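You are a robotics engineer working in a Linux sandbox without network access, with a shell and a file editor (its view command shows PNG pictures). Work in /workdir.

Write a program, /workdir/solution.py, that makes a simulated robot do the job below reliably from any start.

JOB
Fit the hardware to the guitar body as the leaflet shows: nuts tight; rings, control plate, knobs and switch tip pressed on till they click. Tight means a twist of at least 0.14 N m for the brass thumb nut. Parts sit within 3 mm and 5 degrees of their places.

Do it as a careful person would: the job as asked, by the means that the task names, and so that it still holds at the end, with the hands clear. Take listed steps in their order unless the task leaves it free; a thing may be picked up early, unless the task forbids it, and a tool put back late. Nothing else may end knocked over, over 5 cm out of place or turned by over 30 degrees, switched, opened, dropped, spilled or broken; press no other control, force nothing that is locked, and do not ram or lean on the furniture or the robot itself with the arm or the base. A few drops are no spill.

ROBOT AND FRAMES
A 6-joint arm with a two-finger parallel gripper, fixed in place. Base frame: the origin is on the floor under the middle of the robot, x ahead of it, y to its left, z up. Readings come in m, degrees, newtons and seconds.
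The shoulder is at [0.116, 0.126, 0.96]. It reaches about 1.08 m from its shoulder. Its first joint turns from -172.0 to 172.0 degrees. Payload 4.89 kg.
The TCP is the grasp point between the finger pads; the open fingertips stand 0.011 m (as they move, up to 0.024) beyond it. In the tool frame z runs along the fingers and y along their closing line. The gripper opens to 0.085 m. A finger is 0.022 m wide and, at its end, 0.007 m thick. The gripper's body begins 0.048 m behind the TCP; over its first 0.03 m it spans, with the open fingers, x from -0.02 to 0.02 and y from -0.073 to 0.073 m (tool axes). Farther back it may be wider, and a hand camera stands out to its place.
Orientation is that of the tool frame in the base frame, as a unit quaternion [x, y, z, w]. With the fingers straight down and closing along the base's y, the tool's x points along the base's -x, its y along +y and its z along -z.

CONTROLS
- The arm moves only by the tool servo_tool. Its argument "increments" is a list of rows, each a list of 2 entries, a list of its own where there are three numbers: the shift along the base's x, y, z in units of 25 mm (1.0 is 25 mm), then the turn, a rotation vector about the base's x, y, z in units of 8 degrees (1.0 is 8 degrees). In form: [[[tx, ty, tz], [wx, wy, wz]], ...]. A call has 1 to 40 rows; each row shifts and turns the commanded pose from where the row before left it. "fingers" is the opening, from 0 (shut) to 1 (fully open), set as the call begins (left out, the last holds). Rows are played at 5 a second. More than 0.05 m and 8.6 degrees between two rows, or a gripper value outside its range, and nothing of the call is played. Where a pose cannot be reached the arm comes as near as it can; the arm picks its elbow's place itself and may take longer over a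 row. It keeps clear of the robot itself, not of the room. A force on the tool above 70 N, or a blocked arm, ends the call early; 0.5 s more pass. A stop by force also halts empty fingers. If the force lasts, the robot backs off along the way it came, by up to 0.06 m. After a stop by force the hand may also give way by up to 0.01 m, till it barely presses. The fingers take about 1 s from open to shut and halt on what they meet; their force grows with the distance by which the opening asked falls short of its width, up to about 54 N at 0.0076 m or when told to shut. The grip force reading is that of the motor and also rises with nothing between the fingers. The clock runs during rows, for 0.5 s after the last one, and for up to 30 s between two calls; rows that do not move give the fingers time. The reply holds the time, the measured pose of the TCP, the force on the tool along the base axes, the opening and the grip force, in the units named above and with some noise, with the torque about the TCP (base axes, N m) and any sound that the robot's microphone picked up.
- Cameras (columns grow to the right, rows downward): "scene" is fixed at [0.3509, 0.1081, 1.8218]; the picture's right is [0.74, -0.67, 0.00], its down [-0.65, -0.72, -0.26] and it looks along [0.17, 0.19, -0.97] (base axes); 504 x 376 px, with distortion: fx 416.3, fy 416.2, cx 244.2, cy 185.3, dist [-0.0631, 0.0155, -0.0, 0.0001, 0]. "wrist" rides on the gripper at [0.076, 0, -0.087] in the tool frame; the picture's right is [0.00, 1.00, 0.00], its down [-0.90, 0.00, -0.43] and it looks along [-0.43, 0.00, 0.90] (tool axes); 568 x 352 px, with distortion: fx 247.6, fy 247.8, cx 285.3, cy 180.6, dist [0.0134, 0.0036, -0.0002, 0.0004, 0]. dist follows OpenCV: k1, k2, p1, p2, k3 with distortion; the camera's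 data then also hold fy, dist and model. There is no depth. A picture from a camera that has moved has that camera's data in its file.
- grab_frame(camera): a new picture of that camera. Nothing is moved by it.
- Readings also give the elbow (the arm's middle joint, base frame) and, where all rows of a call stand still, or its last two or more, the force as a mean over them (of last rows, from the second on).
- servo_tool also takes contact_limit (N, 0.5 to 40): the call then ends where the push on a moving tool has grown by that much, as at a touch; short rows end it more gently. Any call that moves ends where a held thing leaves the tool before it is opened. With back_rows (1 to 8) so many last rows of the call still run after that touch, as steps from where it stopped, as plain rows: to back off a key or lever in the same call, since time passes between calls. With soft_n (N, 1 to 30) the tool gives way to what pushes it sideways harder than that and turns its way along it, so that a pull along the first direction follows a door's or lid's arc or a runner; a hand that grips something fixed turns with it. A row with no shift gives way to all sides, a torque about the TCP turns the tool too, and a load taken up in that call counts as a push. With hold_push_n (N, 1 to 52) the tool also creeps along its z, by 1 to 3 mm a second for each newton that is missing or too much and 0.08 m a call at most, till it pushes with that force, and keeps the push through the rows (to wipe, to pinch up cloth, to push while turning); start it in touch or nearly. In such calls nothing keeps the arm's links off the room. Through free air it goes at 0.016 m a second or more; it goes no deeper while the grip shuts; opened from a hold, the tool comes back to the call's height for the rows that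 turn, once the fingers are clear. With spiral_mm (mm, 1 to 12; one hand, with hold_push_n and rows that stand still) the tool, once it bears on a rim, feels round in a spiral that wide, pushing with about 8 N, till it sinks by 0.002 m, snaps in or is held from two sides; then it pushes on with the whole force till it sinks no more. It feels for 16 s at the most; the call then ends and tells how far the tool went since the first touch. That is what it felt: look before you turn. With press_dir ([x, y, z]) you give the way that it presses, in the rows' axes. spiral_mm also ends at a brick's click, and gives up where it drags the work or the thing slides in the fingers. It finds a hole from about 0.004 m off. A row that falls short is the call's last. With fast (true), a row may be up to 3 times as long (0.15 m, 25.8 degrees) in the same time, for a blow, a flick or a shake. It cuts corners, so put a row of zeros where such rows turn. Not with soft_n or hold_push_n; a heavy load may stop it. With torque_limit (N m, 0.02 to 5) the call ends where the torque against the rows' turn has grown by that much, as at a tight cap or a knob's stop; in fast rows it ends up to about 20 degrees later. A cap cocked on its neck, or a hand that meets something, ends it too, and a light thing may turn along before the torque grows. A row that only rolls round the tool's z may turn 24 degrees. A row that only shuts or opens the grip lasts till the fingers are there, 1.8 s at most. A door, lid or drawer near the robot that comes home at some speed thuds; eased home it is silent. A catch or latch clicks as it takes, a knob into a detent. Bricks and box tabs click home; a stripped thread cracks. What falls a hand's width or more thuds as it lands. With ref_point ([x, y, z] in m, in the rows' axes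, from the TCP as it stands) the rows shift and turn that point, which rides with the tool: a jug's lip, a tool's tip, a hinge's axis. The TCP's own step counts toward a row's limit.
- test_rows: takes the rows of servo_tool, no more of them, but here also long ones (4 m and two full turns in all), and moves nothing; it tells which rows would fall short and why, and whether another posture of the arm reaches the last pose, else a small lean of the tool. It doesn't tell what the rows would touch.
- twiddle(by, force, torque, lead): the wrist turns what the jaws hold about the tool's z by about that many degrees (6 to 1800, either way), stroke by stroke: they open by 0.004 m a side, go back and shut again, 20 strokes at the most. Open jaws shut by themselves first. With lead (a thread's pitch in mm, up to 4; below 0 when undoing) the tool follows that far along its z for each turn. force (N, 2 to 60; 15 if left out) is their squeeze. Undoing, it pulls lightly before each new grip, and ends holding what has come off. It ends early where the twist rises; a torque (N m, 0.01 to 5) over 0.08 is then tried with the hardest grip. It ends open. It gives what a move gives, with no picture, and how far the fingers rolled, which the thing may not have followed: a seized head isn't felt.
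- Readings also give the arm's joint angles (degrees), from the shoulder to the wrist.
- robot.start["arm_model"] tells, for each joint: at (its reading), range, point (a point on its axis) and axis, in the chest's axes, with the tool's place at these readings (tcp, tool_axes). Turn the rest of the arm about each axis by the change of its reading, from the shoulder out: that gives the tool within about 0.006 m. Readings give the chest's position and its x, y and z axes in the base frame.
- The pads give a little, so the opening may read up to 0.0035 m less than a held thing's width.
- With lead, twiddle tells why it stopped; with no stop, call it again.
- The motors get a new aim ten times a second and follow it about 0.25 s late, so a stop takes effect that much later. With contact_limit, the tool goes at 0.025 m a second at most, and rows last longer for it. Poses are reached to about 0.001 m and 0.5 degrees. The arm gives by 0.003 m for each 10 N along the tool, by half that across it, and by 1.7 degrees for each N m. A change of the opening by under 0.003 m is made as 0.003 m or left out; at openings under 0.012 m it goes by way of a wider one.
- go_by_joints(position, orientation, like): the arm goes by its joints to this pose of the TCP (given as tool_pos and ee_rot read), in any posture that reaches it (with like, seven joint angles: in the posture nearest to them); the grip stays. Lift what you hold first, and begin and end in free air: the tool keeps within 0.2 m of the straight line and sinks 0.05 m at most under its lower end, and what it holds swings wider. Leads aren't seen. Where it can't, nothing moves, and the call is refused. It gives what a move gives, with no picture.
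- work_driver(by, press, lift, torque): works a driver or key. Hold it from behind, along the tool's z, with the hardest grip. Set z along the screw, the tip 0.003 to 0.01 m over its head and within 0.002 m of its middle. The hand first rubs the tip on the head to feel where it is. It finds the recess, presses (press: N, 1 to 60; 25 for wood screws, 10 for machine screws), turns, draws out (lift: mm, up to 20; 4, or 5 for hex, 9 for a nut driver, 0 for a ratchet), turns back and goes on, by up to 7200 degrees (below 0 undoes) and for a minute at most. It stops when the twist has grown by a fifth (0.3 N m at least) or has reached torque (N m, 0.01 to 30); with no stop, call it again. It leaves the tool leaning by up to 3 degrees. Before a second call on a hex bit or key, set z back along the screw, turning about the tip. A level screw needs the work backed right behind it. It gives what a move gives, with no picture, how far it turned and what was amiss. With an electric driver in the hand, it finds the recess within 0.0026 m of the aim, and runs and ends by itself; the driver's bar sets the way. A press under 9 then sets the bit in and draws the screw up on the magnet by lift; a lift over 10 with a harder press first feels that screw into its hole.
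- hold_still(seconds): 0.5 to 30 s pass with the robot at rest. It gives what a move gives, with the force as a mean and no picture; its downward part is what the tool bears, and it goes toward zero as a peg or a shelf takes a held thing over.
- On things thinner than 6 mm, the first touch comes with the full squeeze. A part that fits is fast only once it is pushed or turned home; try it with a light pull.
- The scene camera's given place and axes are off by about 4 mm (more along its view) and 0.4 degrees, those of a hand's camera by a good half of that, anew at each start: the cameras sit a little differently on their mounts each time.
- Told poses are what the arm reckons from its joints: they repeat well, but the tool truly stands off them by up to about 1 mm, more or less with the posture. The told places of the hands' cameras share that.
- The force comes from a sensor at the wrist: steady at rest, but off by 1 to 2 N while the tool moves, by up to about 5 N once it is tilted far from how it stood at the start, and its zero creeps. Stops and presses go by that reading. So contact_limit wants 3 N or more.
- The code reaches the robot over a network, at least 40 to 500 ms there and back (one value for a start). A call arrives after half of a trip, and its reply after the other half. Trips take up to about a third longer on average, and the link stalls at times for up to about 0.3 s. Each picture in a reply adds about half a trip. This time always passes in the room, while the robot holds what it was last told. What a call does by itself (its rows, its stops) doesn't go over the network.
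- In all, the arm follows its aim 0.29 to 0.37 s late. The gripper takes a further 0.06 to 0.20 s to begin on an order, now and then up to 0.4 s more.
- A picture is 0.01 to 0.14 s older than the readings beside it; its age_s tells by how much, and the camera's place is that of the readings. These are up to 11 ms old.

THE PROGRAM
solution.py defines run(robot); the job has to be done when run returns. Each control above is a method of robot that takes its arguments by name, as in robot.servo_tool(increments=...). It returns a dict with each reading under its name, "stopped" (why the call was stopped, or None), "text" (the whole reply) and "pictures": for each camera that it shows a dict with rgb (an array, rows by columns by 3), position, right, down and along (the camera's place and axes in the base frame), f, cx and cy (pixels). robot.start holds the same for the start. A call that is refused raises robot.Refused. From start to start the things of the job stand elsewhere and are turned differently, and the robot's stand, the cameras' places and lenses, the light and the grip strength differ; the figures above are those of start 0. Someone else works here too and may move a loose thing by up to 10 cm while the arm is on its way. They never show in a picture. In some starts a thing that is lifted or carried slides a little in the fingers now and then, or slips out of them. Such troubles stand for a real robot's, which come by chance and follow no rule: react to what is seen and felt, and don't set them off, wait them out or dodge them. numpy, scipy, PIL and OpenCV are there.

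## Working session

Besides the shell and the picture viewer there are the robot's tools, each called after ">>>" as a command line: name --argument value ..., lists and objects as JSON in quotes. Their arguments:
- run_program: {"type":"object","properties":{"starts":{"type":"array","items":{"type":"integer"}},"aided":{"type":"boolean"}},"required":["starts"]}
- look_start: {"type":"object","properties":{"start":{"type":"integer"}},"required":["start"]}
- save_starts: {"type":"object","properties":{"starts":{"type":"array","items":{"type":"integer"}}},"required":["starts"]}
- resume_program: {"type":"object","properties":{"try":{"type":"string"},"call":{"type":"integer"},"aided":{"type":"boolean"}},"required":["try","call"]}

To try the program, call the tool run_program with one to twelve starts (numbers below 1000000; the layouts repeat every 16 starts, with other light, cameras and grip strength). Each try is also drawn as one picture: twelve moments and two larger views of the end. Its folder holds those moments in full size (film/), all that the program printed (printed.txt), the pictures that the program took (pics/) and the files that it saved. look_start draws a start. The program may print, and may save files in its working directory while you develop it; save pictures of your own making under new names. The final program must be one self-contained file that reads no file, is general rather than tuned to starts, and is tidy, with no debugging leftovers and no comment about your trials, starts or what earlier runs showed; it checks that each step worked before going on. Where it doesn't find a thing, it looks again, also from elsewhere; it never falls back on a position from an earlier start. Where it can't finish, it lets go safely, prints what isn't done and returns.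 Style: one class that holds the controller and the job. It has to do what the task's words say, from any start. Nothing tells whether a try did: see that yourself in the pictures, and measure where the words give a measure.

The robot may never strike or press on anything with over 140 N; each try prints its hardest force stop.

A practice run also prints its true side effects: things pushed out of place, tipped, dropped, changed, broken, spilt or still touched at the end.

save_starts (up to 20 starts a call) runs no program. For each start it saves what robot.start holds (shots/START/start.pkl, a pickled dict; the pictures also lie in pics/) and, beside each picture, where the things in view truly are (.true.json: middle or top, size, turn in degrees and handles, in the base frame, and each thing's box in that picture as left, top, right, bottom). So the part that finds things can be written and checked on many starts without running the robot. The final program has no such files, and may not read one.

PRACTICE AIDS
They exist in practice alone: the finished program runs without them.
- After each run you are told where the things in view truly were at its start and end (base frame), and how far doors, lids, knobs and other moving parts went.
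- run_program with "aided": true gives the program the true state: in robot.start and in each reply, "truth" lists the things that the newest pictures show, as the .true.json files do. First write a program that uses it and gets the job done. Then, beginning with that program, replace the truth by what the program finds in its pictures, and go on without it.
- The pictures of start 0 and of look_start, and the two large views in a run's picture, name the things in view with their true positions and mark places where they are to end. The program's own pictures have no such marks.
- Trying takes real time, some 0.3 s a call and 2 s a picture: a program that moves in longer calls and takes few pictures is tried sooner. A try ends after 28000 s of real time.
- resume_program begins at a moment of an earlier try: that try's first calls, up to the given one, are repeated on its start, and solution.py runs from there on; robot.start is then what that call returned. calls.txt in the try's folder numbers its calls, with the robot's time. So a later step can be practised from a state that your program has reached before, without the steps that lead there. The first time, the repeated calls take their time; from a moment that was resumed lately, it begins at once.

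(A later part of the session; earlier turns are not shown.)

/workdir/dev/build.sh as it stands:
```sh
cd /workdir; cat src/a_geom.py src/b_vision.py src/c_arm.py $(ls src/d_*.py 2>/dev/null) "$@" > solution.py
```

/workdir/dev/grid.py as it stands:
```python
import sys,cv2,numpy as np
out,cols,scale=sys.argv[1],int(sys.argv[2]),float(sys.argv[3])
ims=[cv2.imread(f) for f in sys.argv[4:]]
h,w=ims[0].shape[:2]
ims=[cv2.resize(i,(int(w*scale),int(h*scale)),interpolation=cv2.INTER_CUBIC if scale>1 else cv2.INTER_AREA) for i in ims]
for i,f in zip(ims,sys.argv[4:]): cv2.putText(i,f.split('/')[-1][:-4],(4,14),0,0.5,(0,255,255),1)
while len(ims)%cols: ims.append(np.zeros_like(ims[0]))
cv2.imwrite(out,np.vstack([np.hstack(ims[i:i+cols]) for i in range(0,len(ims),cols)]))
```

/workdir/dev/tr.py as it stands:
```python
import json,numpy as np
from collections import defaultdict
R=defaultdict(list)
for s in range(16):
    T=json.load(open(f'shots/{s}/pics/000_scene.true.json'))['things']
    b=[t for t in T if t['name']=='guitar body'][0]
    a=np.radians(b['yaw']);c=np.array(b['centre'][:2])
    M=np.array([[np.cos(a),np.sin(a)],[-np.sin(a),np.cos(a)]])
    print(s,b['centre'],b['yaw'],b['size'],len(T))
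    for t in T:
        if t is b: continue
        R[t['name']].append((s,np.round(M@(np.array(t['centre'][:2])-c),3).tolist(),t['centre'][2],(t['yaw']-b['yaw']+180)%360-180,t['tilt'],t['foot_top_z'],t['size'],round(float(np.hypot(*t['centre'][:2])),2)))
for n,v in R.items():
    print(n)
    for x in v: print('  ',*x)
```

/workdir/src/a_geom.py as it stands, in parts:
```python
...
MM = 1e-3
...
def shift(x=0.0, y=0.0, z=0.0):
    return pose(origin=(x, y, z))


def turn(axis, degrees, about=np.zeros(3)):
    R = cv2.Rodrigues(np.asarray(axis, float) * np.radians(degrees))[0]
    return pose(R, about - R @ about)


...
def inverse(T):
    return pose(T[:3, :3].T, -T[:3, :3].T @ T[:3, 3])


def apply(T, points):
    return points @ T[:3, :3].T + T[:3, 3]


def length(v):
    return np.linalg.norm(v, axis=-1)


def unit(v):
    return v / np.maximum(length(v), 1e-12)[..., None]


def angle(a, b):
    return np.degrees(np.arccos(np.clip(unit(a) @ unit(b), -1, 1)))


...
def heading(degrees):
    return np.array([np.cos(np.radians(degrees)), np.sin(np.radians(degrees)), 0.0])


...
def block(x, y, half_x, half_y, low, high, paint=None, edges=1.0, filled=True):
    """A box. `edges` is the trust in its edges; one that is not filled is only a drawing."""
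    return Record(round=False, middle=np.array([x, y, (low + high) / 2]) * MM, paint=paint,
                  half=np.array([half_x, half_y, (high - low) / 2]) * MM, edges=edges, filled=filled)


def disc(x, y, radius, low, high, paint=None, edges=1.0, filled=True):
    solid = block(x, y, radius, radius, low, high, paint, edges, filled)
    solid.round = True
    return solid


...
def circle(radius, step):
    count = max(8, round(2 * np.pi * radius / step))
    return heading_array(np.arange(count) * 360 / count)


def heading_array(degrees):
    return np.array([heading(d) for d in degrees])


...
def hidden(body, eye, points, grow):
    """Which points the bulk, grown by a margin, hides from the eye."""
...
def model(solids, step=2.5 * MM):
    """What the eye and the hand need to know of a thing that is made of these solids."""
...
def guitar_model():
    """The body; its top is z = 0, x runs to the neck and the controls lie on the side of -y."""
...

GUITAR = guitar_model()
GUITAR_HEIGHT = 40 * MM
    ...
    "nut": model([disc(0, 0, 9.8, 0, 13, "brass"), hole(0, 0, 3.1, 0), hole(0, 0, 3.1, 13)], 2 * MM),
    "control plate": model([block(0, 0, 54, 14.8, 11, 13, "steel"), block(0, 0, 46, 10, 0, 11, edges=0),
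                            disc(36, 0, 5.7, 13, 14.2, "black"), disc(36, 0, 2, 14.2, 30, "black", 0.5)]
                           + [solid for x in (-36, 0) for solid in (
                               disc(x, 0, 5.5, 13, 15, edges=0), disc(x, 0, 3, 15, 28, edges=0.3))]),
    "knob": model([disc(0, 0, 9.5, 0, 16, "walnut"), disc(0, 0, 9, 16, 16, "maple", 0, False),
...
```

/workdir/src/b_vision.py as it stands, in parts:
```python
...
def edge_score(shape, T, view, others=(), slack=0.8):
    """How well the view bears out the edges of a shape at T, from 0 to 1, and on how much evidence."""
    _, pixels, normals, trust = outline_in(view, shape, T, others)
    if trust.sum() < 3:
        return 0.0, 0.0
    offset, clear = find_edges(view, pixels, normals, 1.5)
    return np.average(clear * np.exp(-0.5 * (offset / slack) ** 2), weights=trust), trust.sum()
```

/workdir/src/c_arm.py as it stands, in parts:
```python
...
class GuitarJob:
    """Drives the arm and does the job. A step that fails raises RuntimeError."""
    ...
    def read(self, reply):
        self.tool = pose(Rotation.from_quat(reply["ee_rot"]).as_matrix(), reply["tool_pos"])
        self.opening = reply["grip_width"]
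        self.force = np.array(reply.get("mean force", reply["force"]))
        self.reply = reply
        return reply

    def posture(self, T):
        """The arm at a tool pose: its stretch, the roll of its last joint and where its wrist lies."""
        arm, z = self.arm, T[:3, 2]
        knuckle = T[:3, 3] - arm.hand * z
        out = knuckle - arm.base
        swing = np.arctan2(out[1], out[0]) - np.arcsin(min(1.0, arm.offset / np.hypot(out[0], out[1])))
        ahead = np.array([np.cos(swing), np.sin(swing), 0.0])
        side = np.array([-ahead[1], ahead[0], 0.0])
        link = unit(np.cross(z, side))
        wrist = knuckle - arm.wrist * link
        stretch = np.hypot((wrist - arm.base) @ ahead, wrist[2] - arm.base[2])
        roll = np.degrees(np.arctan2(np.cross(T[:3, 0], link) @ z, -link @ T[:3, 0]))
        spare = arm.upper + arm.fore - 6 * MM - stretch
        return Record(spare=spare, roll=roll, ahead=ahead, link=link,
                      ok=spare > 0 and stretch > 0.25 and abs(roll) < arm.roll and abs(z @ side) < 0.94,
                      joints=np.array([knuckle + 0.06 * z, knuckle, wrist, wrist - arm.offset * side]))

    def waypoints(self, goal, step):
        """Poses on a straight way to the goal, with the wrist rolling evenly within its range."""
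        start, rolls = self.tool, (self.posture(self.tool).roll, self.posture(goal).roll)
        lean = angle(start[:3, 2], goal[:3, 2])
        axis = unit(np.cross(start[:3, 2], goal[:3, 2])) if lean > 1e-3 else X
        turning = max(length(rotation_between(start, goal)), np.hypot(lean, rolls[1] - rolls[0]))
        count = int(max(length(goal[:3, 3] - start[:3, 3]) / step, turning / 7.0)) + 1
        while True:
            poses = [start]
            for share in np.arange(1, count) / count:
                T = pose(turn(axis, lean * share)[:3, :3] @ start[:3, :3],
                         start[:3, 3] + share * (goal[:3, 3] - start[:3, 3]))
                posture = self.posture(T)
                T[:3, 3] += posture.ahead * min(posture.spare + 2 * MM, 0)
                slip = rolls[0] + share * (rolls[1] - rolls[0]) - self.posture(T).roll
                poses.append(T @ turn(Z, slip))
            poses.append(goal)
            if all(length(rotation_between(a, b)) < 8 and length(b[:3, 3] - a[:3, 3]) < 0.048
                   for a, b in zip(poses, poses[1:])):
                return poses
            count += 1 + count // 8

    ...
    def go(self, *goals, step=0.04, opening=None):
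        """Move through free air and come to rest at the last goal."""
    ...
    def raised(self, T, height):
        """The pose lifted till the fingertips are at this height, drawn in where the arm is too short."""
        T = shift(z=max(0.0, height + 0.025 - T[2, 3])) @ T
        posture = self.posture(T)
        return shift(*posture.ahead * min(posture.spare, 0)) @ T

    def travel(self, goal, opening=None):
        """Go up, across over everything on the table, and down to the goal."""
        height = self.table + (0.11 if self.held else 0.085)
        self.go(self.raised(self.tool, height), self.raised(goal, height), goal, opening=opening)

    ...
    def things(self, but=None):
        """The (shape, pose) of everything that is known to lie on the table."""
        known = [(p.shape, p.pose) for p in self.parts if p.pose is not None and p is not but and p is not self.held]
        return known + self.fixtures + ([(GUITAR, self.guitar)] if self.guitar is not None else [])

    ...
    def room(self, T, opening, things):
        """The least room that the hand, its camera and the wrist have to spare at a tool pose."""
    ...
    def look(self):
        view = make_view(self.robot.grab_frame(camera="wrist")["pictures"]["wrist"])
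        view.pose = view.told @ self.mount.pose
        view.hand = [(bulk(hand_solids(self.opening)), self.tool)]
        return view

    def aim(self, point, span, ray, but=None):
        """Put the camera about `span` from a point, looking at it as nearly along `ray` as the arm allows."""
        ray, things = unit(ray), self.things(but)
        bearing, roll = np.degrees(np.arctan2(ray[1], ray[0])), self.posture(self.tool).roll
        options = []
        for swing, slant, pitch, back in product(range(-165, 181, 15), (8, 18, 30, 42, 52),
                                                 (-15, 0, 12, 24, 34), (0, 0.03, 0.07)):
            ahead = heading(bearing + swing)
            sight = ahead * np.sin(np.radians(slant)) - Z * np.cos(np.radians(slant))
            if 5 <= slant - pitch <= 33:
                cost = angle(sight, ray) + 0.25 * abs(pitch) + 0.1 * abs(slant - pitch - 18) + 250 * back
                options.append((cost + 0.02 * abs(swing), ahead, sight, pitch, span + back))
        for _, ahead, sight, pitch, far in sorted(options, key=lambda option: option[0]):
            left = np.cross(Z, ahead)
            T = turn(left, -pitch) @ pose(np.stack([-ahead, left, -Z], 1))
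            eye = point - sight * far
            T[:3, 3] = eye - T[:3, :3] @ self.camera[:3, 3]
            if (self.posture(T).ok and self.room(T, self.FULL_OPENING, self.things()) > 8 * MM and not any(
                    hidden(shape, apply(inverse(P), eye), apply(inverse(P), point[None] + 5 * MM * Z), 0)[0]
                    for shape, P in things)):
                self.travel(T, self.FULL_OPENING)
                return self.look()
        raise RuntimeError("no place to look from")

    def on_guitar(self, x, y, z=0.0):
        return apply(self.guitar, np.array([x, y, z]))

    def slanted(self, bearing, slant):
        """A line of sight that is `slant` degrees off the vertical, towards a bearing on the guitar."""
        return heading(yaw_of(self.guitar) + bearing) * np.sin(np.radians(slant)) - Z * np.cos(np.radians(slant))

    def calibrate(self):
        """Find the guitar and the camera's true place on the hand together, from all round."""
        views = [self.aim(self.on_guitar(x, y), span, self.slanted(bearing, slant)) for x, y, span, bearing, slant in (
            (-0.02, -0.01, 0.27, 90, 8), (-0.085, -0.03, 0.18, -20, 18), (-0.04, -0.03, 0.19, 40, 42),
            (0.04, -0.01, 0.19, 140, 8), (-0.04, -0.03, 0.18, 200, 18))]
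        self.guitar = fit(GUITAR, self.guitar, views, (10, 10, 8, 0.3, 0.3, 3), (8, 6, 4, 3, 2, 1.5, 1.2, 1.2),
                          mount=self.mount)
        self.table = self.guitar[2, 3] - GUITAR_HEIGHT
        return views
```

View /workdir/start0/pics/000_scene.png

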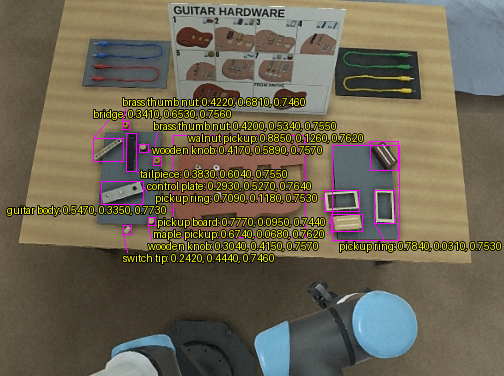

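```bash
cd /workdir; python3 dev/grid.py dev/a.png 3 0.9 $(ls runs/007_start8/pics/*_wrist.png | tail -10); cat runs/007_start8/printed.txt; python3 dev/tr.py | head -120
```

```text
CAL [0.7209 0.4913 0.7802] [0.73 0.74 0.7  0.73 0.76]
PART maple pickup [0.951, 0.336, 0.762]
Traceback (most recent call last):
  File "solution.py", line 652, in run
    job.aim(P,0.165,ray)
    ~~~~~~~^^^^^^^^^^^^^
  File "solution.py", line 619, in aim
    raise RuntimeError("no place to look from")
RuntimeError: no place to look from
0 [0.547, 0.335, 0.773] -37.0 [0.357, 0.27, 0.065] 14
1 [0.588, 0.497, 0.773] -48.0 [0.357, 0.27, 0.065] 13
2 [0.565, 0.473, 0.773] -42.0 [0.357, 0.27, 0.065] 14
3 [0.665, 0.501, 0.773] -45.0 [0.357, 0.27, 0.065] 14
4 [0.562, 0.471, 0.773] -47.0 [0.357, 0.27, 0.065] 14
5 [0.579, 0.488, 0.773] -45.0 [0.357, 0.27, 0.065] 14
6 [0.697, 0.406, 0.773] -41.0 [0.357, 0.27, 0.065] 14
7 [0.541, 0.381, 0.773] -45.0 [0.357, 0.27, 0.065] 14
8 [0.721, 0.488, 0.773] -45.0 [0.357, 0.27, 0.065] 13
9 [0.615, 0.523, 0.773] -45.0 [0.357, 0.27, 0.065] 14
10 [0.685, 0.452, 0.773] -45.0 [0.357, 0.27, 0.065] 13
11 [0.685, 0.452, 0.773] -45.0 [0.357, 0.27, 0.065] 13
12 [0.578, 0.361, 0.773] -48.0 [0.357, 0.27, 0.065] 14
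13 [0.63, 0.397, 0.773] -45.0 [0.357, 0.27, 0.065] 14
14 [0.615, 0.452, 0.773] -45.0 [0.357, 0.27, 0.065] 13
15 [0.589, 0.441, 0.773] -45.0 [0.357, 0.27, 0.065] 13
maple pickup
   0 [0.262, -0.137] 0.762 90.0 0 [0.749, 0.775] [0.036, 0.07, 0.026] 0.68
   1 [0.284, 0.105] 0.762 88.0 0 [0.749, 0.775] [0.036, 0.07, 0.026] 0.93
   2 [0.273, 0.081] 0.762 -5.0 0 [0.749, 0.775] [0.036, 0.07, 0.026] 0.89
   3 [0.252, 0.032] 0.762 107.0 0 [0.749, 0.775] [0.036, 0.07, 0.026] 0.93
   4 [0.269, 0.039] 0.762 2.0 0 [0.749, 0.775] [0.036, 0.07, 0.026] 0.83
   5 [0.31, 0.069] 0.762 27.0 0 [0.749, 0.775] [0.036, 0.07, 0.026] 0.9
   6 [0.288, 0.076] 0.762 44.0 0 [0.749, 0.775] [0.036, 0.07, 0.026] 1.0
   7 [0.292, 0.108] 0.762 -30.0 0 [0.749, 0.775] [0.036, 0.07, 0.026] 0.86
   8 [0.27, 0.055] 0.762 0.0 0 [0.749, 0.775] [0.036, 0.07, 0.026] 1.01
   9 [0.244, 0.057] 0.762 3.0 0 [0.749, 0.775] [0.036, 0.07, 0.026] 0.92
   10 [0.281, 0.063] 0.762 95.0 0 [0.749, 0.775] [0.036, 0.07, 0.026] 0.97
   11 [0.284, 0.069] 0.762 155.0 0 [0.749, 0.775] [0.036, 0.07, 0.026] 0.98
   12 [0.235, 0.123] 0.762 -99.0 0 [0.749, 0.775] [0.036, 0.07, 0.026] 0.87
   13 [0.303, 0.051] 0.762 -2.0 0 [0.749, 0.775] [0.036, 0.07, 0.026] 0.91
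   14 [0.255, 0.066] 0.762 -2.0 0 [0.749, 0.775] [0.036, 0.07, 0.026] 0.9
   15 [0.325, 0.041] 0.762 -176.0 0 [0.749, 0.775] [0.036, 0.07, 0.026] 0.88
walnut pickup
   0 [0.396, 0.036] 0.762 25.0 0 [0.749, 0.775] [0.036, 0.07, 0.026] 0.89
   1 [0.386, 0.104] 0.761 -134.0 13 [0.74, 0.782] [0.036, 0.07, 0.026] 0.97
   2 [0.415, 0.114] 0.757 -9.0 17 [0.74, 0.775] [0.036, 0.07, 0.026] 0.99
   3 [0.404, -0.016] 0.762 -71.0 0 [0.749, 0.775] [0.036, 0.07, 0.026] 0.96
   4 [0.403, 0.035] 0.76 -97.0 11 [0.74, 0.78] [0.036, 0.07, 0.026] 0.88
   5 [0.402, 0.045] 0.76 -65.0 11 [0.74, 0.781] [0.036, 0.07, 0.026] 0.93
   6 [0.38, 0.057] 0.762 -10.0 0 [0.749, 0.775] [0.036, 0.07, 0.026] 1.04
   7 [0.372, 0.126] 0.762 148.0 0 [0.749, 0.775] [0.036, 0.07, 0.026] 0.92
   8 [0.402, 0.086] 0.76 -126.0 11 [0.74, 0.78] [0.036, 0.07, 0.026] 1.1
   9 [0.402, 0.115] 0.753 -159.0 0 [0.74, 0.766] [0.036, 0.07, 0.026] 1.03
   10 [0.401, -0.135] 0.762 -90.0 0 [0.749, 0.775] [0.036, 0.07, 0.026] 0.88
   11 [0.398, 0.05] 0.76 -22.0 13 [0.74, 0.78] [0.036, 0.07, 0.026] 1.02
   12 [0.392, 0.181] 0.758 78.0 7 [0.74, 0.776] [0.036, 0.07, 0.026] 0.99
   13 [0.397, 0.087] 0.761 123.0 13 [0.74, 0.782] [0.036, 0.07, 0.026] 0.99
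   14 [0.387, 0.055] 0.76 -98.0 11 [0.74, 0.779] [0.036, 0.07, 0.026] 0.95
   15 [0.403, -0.01] 0.762 -91.0 0 [0.749, 0.775] [0.036, 0.07, 0.026] 0.88
bridge
   0 [-0.356, 0.13] 0.756 122.0 0 [0.749, 0.763] [0.014, 0.088, 0.014] 0.74
   1 [-0.391, 0.059] 0.754 89.0 9 [0.74, 0.768] [0.014, 0.088, 0.014] 0.91
   2 [-0.376, 0.105] 0.756 -70.0 0 [0.749, 0.763] [0.014, 0.088, 0.014] 0.88
   3 [-0.397, 0.014] 0.756 6.0 0 [0.749, 0.763] [0.014, 0.088, 0.014] 0.88
   4 [-0.394, -0.012] 0.755 35.0 16 [0.74, 0.769] [0.014, 0.088, 0.014] 0.8
   5 [-0.399, 0.006] 0.747 -178.0 0 [0.74, 0.754] [0.014, 0.088, 0.014] 0.83
   6 [-0.399, 0.025] 0.747 -27.0 90 [0.74, 0.754] [0.014, 0.088, 0.014] 0.8
   7 [-0.353, 0.105] 0.756 0.0 0 [0.749, 0.763] [0.014, 0.088, 0.014] 0.79
   8 [-0.413, -0.099] 0.747 159.0 90 [0.74, 0.754] [0.014, 0.088, 0.014] 0.8
   9 [-0.38, 0.065] 0.756 -82.0 0 [0.749, 0.763] [0.014, 0.088, 0.014] 0.93
   10 [-0.38, 0.051] 0.756 -54.0 0 [0.749, 0.763] [0.014, 0.088, 0.014] 0.88
   11 [-0.354, 0.053] 0.756 0.0 0 [0.749, 0.763] [0.014, 0.088, 0.014] 0.88
   12 [-0.382, 0.052] 0.756 -5.0 0 [0.749, 0.763] [0.014, 0.088, 0.014] 0.77
   13 [-0.259, 0.04] 0.756 78.0 0 [0.749, 0.763] [0.014, 0.088, 0.014] 0.77
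   14 [-0.355, 0.052] 0.756 0.0 0 [0.749, 0.763] [0.014, 0.088, 0.014] 0.84
   15 [-0.344, 0.029] 0.756 0.0 0 [0.749, 0.763] [0.014, 0.088, 0.014] 0.79
tailpiece
   0 [-0.293, 0.116] 0.755 -5.0 0 [0.749, 0.761] [0.018, 0.104, 0.012] 0.72
   1 [-0.298, 0.068] 0.755 -4.0 0 [0.749, 0.761] [0.018, 0.104, 0.012] 0.88
   2 [-0.306, 0.085] 0.755 -3.0 0 [0.749, 0.761] [0.018, 0.104, 0.012] 0.84
   3 [-0.327, 0.023] 0.755 0.0 0 [0.749, 0.761] [0.018, 0.104, 0.012] 0.87
   4 [-0.31, 0.012] 0.755 2.0 0 [0.749, 0.761] [0.018, 0.104, 0.012] 0.79
   5 [-0.309, 0.049] 0.755 0.0 0 [0.749, 0.761] [0.018, 0.104, 0.012] 0.84
   6 [-0.295, 0.094] 0.755 -4.0 0 [0.749, 0.761] [0.018, 0.104, 0.012] 0.86
   7 [-0.308, 0.101] 0.755 0.0 0 [0.749, 0.761] [0.018, 0.104, 0.012] 0.78
   8 [-0.29, 0.01] 0.755 85.0 0 [0.749, 0.761] [0.018, 0.104, 0.012] 0.87
   9 [-0.31, 0.048] 0.755 0.0 0 [0.749, 0.761] [0.018, 0.104, 0.012] 0.89
   10 [-0.31, 0.049] 0.755 0.0 0 [0.749, 0.761] [0.018, 0.104, 0.012] 0.87
   11 [-0.208, 0.001] 0.746 -172.0 0 [0.74, 0.752] [0.018, 0.104, 0.012] 0.81
   12 [-0.303, 0.068] 0.755 0.0 0 [0.749, 0.761] [0.018, 0.104, 0.012] 0.76
   13 [-0.326, 0.028] 0.755 0.0 0 [0.749, 0.761] [0.018, 0.104, 0.012] 0.77
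   14 [-0.31, 0.049] 0.755 0.0 0 [0.749, 0.761] [0.018, 0.104, 0.012] 0.83
   15 [-0.299, 0.025] 0.755 0.0 0 [0.749, 0.761] [0.018, 0.104, 0.012] 0.78
pickup ring
   0 [0.26, -0.076] 0.753 -92.0 0 [0.749, 0.758] [0.048, 0.088, 0.009] 0.72
   0 [0.372, -0.1] 0.753 172.0 0 [0.749, 0.758] [0.048, 0.088, 0.009] 0.78
   1 [0.265, -0.031] 0.753 2.0 0 [0.749, 0.758] [0.048, 0.088, 0.009] 0.79
   1 [0.362, -0.01] 0.753 113.0 0 [0.749, 0.758] [0.048, 0.088, 0.009] 0.85
   2 [0.248, -0.02] 0.753 137.0 0 [0.749, 0.758] [0.048, 0.088, 0.009] 0.79
   2 [0.358, -0.024] 0.753 173.0 0 [0.749, 0.758] [0.048, 0.088, 0.009] 0.84
   3 [0.27, -0.102] 0.753 -165.0 0 [0.749, 0.758] [0.048, 0.088, 0.009] 0.82
   3 [0.365, -0.103] 0.753 98.0 0 [0.749, 0.758] [0.048, 0.088, 0.009] 0.87
   4 [0.251, -0.095] 0.753 74.0 0 [0.749, 0.758] [0.048, 0.088, 0.009] 0.7
   4 [0.377, -0.044] 0.753 94.0 0 [0.749, 0.758] [0.048, 0.088, 0.009] 0.8
   5 [0.257, -0.084] 0.753 -122.0 0 [0.749, 0.758] [0.048, 0.088, 0.009] 0.74
   5 [0.351, -0.075] 0.753 0.0 0 [0.749, 0.758] [0.048, 0.088, 0.009] 0.8
   6 [0.277, -0.057] 0.753 -10.0 0 [0.749, 0.758] [0.048, 0.088, 0.009] 0.89
   6 [0.365, -0.039] 0.753 -34.0 0 [0.749, 0.758] [0.048, 0.088, 0.009] 0.96
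   7 [0.256, -0.033] 0.753 68.0 0 [0.749, 0.758] [0.048, 0.088, 0.009] 0.72
   7 [0.351, -0.022] 0.753 0.0 0 [0.749, 0.758] [0.048, 0.088, 0.009] 0.78
   8 [0.27, -0.075] 0.753 0.0 0 [0.749, 0.758] [0.048, 0.088, 0.009] 0.89
   8 [0.35, -0.074] 0.753 0.0 0 [0.749, 0.758] [0.048, 0.088, 0.009] 0.94
   9 [0.25, -0.072] 0.753 3.0 0 [0.749, 0.758] [0.048, 0.088, 0.009] 0.8
   9 [0.331, -0.068] 0.753 3.0 0 [0.749, 0.758] [0.048, 0.088, 0.009] 0.84
   10 [0.251, -0.081] 0.753 -166.0 0 [0.749, 0.758] [0.048, 0.088, 0.009] 0.83
   10 [0.369, -0.035] 0.753 -97.0 0 [0.749, 0.758] [0.048, 0.088, 0.009] 0.94
   11 [0.28, -0.068] 0.753 7.0 0 [0.749, 0.758] [0.048, 0.088, 0.009] 0.86
   11 [0.368, -0.062] 0.753 -21.0 0 [0.749, 0.758] [0.048, 0.088, 0.009] 0.91
   12 [0.287, 0.002] 0.753 18.0 0 [0.749, 0.758] [0.048, 0.088, 0.009] 0.79
   12 [0.356, 0.062] 0.753 -173.0 0 [0.749, 0.758] [0.048, 0.088, 0.009] 0.87
   13 [0.246, -0.098] 0.753 87.0 0 [0.749, 0.758] [0.048, 0.088, 0.009] 0.75
   13 [0.351, -0.096] 0.753 0.0 0 [0.749, 0.758] [0.048, 0.088, 0.009] 0.81
   14 [0.256, -0.037] 0.753 18.0 0 [0.749, 0.758] [0.048, 0.088, 0.009] 0.81
   14 [0.331, -0.066] 0.753 -2.0 0 [0.749, 0.758] [0.048, 0.088, 0.009] 0.82
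   15 [0.283, -0.102] 0.753 -7.0 0 [0.749, 0.758] [0.048, 0.088, 0.009] 0.74
   15 [0.362, -0.112] 0.753 -7.0 0 [0.749, 0.758] [0.048, 0.088, 0.009] 0.77
brass thumb nut
   0 [-0.221, 0.082] 0.755 -92.0 0 [0.749, 0.762] [0.02, 0.02, 0.013] 0.68
   0 [-0.308, 0.201] 0.746 149.0 0 [0.74, 0.753] [0.02, 0.02, 0.013] 0.8
```

View /workdir/dev/a.png

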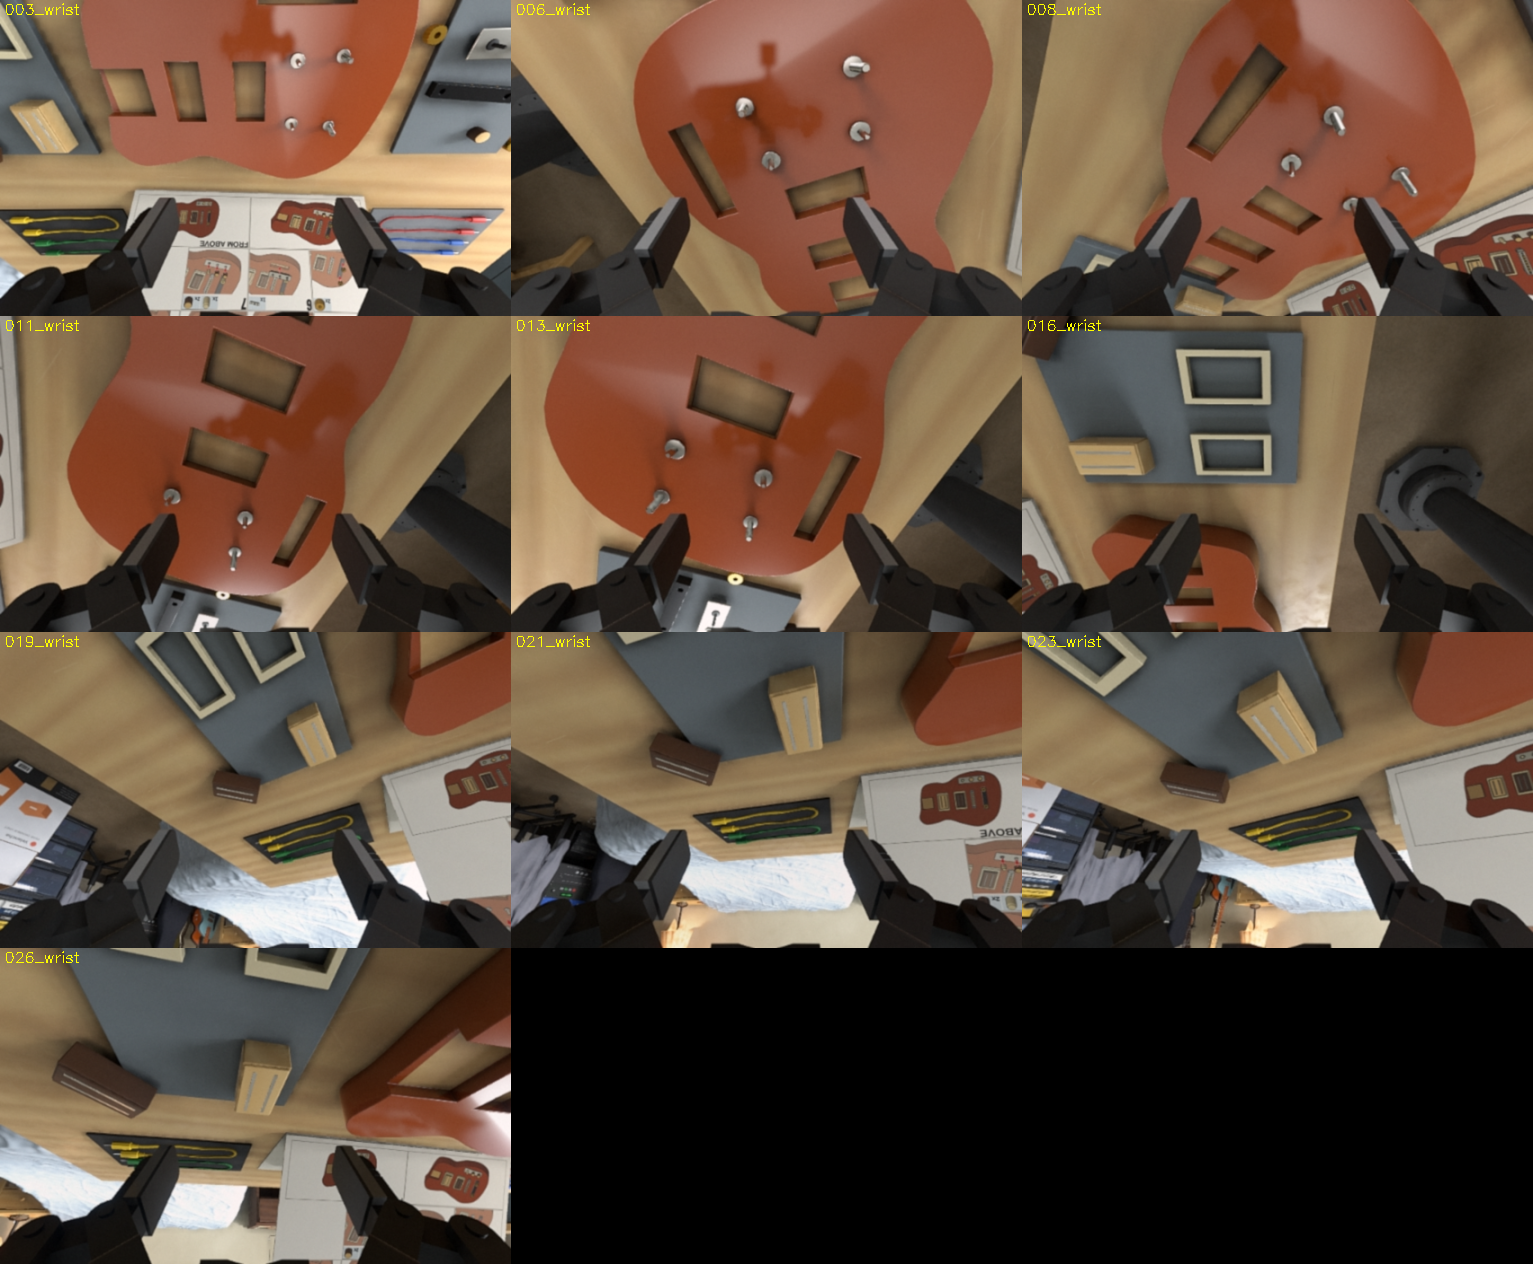

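```bash
cd /workdir; python3 - <<'E'
import re
s=open('src/a_geom.py').read()
s=s.replace('''def unit(v):''','''def dot(a, b):
    return (a * b).sum(-1)


def unit(v):''')
s=s.replace("return np.degrees(np.arccos(np.clip(unit(a) @ unit(b), -1, 1)))","return np.degrees(np.arccos(np.clip(dot(unit(a), unit(b)), -1, 1)))")
s=s.replace('''    return np.array([np.cos(np.radians(degrees)), np.sin(np.radians(degrees)), 0.0])''','''    a = np.radians(degrees)
    return np.stack([np.cos(a), np.sin(a), 0 * a], -1)''')
s=s.replace('''heading_array(np.arange(count) * 360 / count)


def heading_array(degrees):
    return np.array([heading(d) for d in degrees])
''','''heading(np.arange(count) * 360 / count)
''')
s=s.replace('''    "control plate": model([block(0, 0, 54, 14.8, 11, 13, "steel"), block(0, 0, 46, 10, 0, 11, edges=0),
                            disc(36, 0, 5.7, 13, 14.2, "black"), disc(36, 0, 2, 14.2, 30, "black", 0.5)]
                           + [solid for x in (-36, 0) for solid in (
                               disc(x, 0, 5.5, 13, 15, edges=0), disc(x, 0, 3, 15, 28, edges=0.3))]),''','''    "control plate": model([block(0, 0, 14.8, 54, 11, 13, "steel"), block(0, 0, 10, 46, 0, 11, edges=0),
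                            disc(0, 36, 5.7, 13, 14.2, "black"), disc(0, 36, 2, 14.2, 30, "black", 0.5)]
                           + [solid for y in (-36, 0) for solid in (
                               disc(0, y, 5.5, 13, 15, edges=0), disc(0, y, 3, 15, 28, edges=0.3))]),''')
open('src/a_geom.py','w').write(s)

s=open('src/c_arm.py').read()
a=s.index('    def posture(self, T):'); b=s.index('    def waypoints')
s=s[:a]+'''    def posture(self, T):
        """The arm at one or many tool poses: its spare reach, its last joint's roll, where its wrist lies."""
        arm, x, z = self.arm, T[..., :3, 0], T[..., :3, 2]
        knuckle = T[..., :3, 3] - arm.hand * z
        out = knuckle - arm.base
        ahead = heading(np.degrees(np.arctan2(out[..., 1], out[..., 0])
                                   - np.arcsin(np.minimum(1.0, arm.offset / length(out[..., :2])))))
        side = np.cross(Z, ahead)
        link = unit(np.cross(z, side))
        wrist = knuckle - arm.wrist * link
        stretch = np.hypot(dot(wrist - arm.base, ahead), wrist[..., 2] - arm.base[2])
        roll = np.degrees(np.arctan2(dot(np.cross(x, link), z), -dot(link, x)))
        spare = arm.upper + arm.fore - 6 * MM - stretch
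        return Record(spare=spare, roll=roll, ahead=ahead,
                      ok=(spare > 0) & (stretch > 0.25) & (abs(roll) < arm.roll) & (abs(dot(z, side)) < 0.94),
                      joints=np.array([knuckle + 0.06 * z, knuckle, wrist, wrist - arm.offset * side]))

'''+s[b:]
a=s.index('    def aim(self'); b=s.index('    def on_guitar')
s=s[:a]+'''    def aim(self, point, span, ray, but=None):
        """Put the camera about `span` from a point, looking at it as nearly along `ray` as the arm allows."""
        index, slant, back = np.meshgrid(np.arange(len(ATTITUDES)), (8, 18, 28), (0, 0.025, 0.06, 0.11))
        poses, slant, back = ATTITUDES[index.ravel()], slant.ravel(), back.ravel()
        sights = dot(poses[:, :3, :3], (heading(slant) @ np.array([Z, -X, Y]))[:, None])
        eyes = point - sights * (span + back)[:, None]
        poses[:, :3, 3] = eyes - poses[:, :3, :3] @ self.camera[:3, 3]
        posture = self.posture(poses)
        cost = (angle(sights, ray) + 0.25 * angle(poses[:, :3, 2], -Z) + 0.1 * abs(slant - 18) + 250 * back
                + 0.015 * abs(posture.roll - self.posture(self.tool).roll))
        for k in np.flatnonzero(posture.ok)[np.argsort(cost[posture.ok])]:
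            if self.room(poses[k], self.FULL_OPENING, self.things()) > 8 * MM and not any(
                    hidden(shape, apply(inverse(T), eyes[k]), apply(inverse(T), point[None] + 5 * MM * Z), 0)[0]
                    for shape, T in self.things(but)):
                self.travel(poses[k], self.FULL_OPENING)
                return self.look()
        raise RuntimeError("no place to look from")

'''+s[b:]
s=s.replace('''            (-0.02, -0.01, 0.27, 90, 8), (-0.085, -0.03, 0.18, -20, 18), (-0.04, -0.03, 0.19, 40, 42),
            (0.04, -0.01, 0.19, 140, 8), (-0.04, -0.03, 0.18, 200, 18))]''','''            (-0.02, -0.01, 0.27, 90, 18), (-0.085, -0.03, 0.18, -40, 18), (-0.04, -0.03, 0.19, 30, 42),
            (0.02, -0.01, 0.19, 140, 38), (-0.04, -0.03, 0.18, 220, 18))]''')
open('src/c_arm.py','w').write(s)
s=open('src/a_geom.py').read()
s=s.replace('''GUITAR = guitar_model()''','''ATTITUDES = np.array([turn(heading(towards), lean) @ turn(Z, spin) @ turn(Y, 180) for spin in range(0, 360, 15)
                      for lean, towards in [(0, 0), *product((10, 20, 30, 40), range(0, 360, 30))]])
GUITAR = guitar_model()''')
open('src/a_geom.py','w').write(s)
E
cat > dev/x_collect.py <<'E'

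def run(robot):
    import pickle
    job=GuitarJob(robot); T=robot.start['truth']
    b=[t for t in T if t['name']=='guitar body'][0]
    job.guitar=shift(*b['centre'][:2],.78)@turn(Z,b['yaw'])
    job.go(job.raised(job.tool,0.95))
    V=job.calibrate(); print('CAL',np.round(job.guitar[:3,3],4),np.round([edge_score(GUITAR,job.guitar,v)[0] for v in V],2))
    job.fixtures=[(model([block(0,0,250,160,-10,0,'mat')],0.05),job.guitar@shift(0,.18,-.04)@turn(X,50)@shift(0,.16,0))]
    log=[('cal',None,job.tool)]*5
    for x in (0.32,-0.31):
        for y in (-0.12,0.0,0.12):
            job.aim(job.on_guitar(x,y,-0.03),0.25,-Z); log.append(('survey',x,job.tool))
        for t in sorted([t for t in T if t['name'] not in ('guitar body',) and 'board' not in t['name'] and 'lead' not in t['name'] and 'plug' not in t['name'] and 'mat' not in t['name']],key=lambda t:-t['centre'][1]):
            P=np.array(t['centre'])
            if apply(inverse(job.guitar),P)[0]*x<0: continue
            for ray in (job.slanted(60,15),job.slanted(130,40)):
                job.aim(P,0.165,ray); log.append(('part',t,job.tool))
    pickle.dump(dict(log=log,guitar=job.guitar,mount=job.mount.pose,truth=T,camera=job.camera),open('log.pkl','wb'))
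E
bash dev/build.sh dev/x_collect.py; python3 -c "import solution"
```

```text
(no output)
```

>>> run_program --starts '[8]' --aided true

```text
start 8: the program ran to its end; ended at 146 s after 72 calls; force stops 0; side effects: none; picture: runs/008_start8/film.png
truly, at the start (base frame, m): guitar body middle [0.721, 0.488, 0.773], turned -45.0 degrees; maple pickup middle [0.951, 0.336, 0.762], turned -45.0 degrees; walnut pickup middle [1.066, 0.264, 0.76], turned -171.0 degrees; bridge middle [0.359, 0.71, 0.747], turned 114.0 degrees; tailpiece middle [0.523, 0.7, 0.755], turned 40.0 degrees; pickup ring middle [0.859, 0.244, 0.753], turned -45.0 degrees; pickup ring middle [0.916, 0.188, 0.753], turned -45.0 degrees; brass thumb nut middle [0.529, 0.605, 0.746], turned -22.0 degrees; brass thumb nut middle [0.503, 0.84, 0.746], turned -84.0 degrees; control plate middle [0.47, 0.675, 0.764], turned -45.0 degrees; wooden knob middle [0.393, 0.586, 0.748], turned -131.0 degrees; wooden knob middle [0.536, 0.774, 0.757], turned -123.0 degrees; switch tip middle [0.376, 0.648, 0.755], turned -103.0 degrees
truly, at the end (base frame, m): guitar body middle [0.721, 0.488, 0.773], turned -45.0 degrees; maple pickup middle [0.951, 0.336, 0.762], turned -45.0 degrees; walnut pickup middle [1.066, 0.264, 0.76], turned -171.0 degrees; bridge middle [0.359, 0.71, 0.747], turned 114.0 degrees; tailpiece middle [0.523, 0.7, 0.755], turned 40.0 degrees; pickup ring middle [0.859, 0.244, 0.753], turned -45.0 degrees; pickup ring middle [0.916, 0.188, 0.753], turned -45.0 degrees; brass thumb nut middle [0.529, 0.605, 0.746], turned -22.0 degrees; brass thumb nut middle [0.503, 0.84, 0.746], turned -84.0 degrees; control plate middle [0.47, 0.675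, 0.764], turned -45.0 degrees; wooden knob middle [0.393, 0.586, 0.748], turned -131.0 degrees; wooden knob middle [0.536, 0.774, 0.757], turned -123.0 degrees; switch tip middle [0.376, 0.648, 0.755], turned -103.0 degrees; hardware board middle [0.488, 0.693, 0.744], turned -45.0 degrees
CAL [0.7209 0.4911 0.7797] [0.73 0.71 0.68 0.68 0.75]
```

```bash
cd /workdir; ls runs/008_start8; python3 dev/grid.py dev/a.png 4 0.7 $(ls runs/008_start8/pics/*_wrist.png | tail -n +2| head -24)
```

```text
calls.txt
film
film.png
log.pkl
pics
printed.txt
solution.py
```

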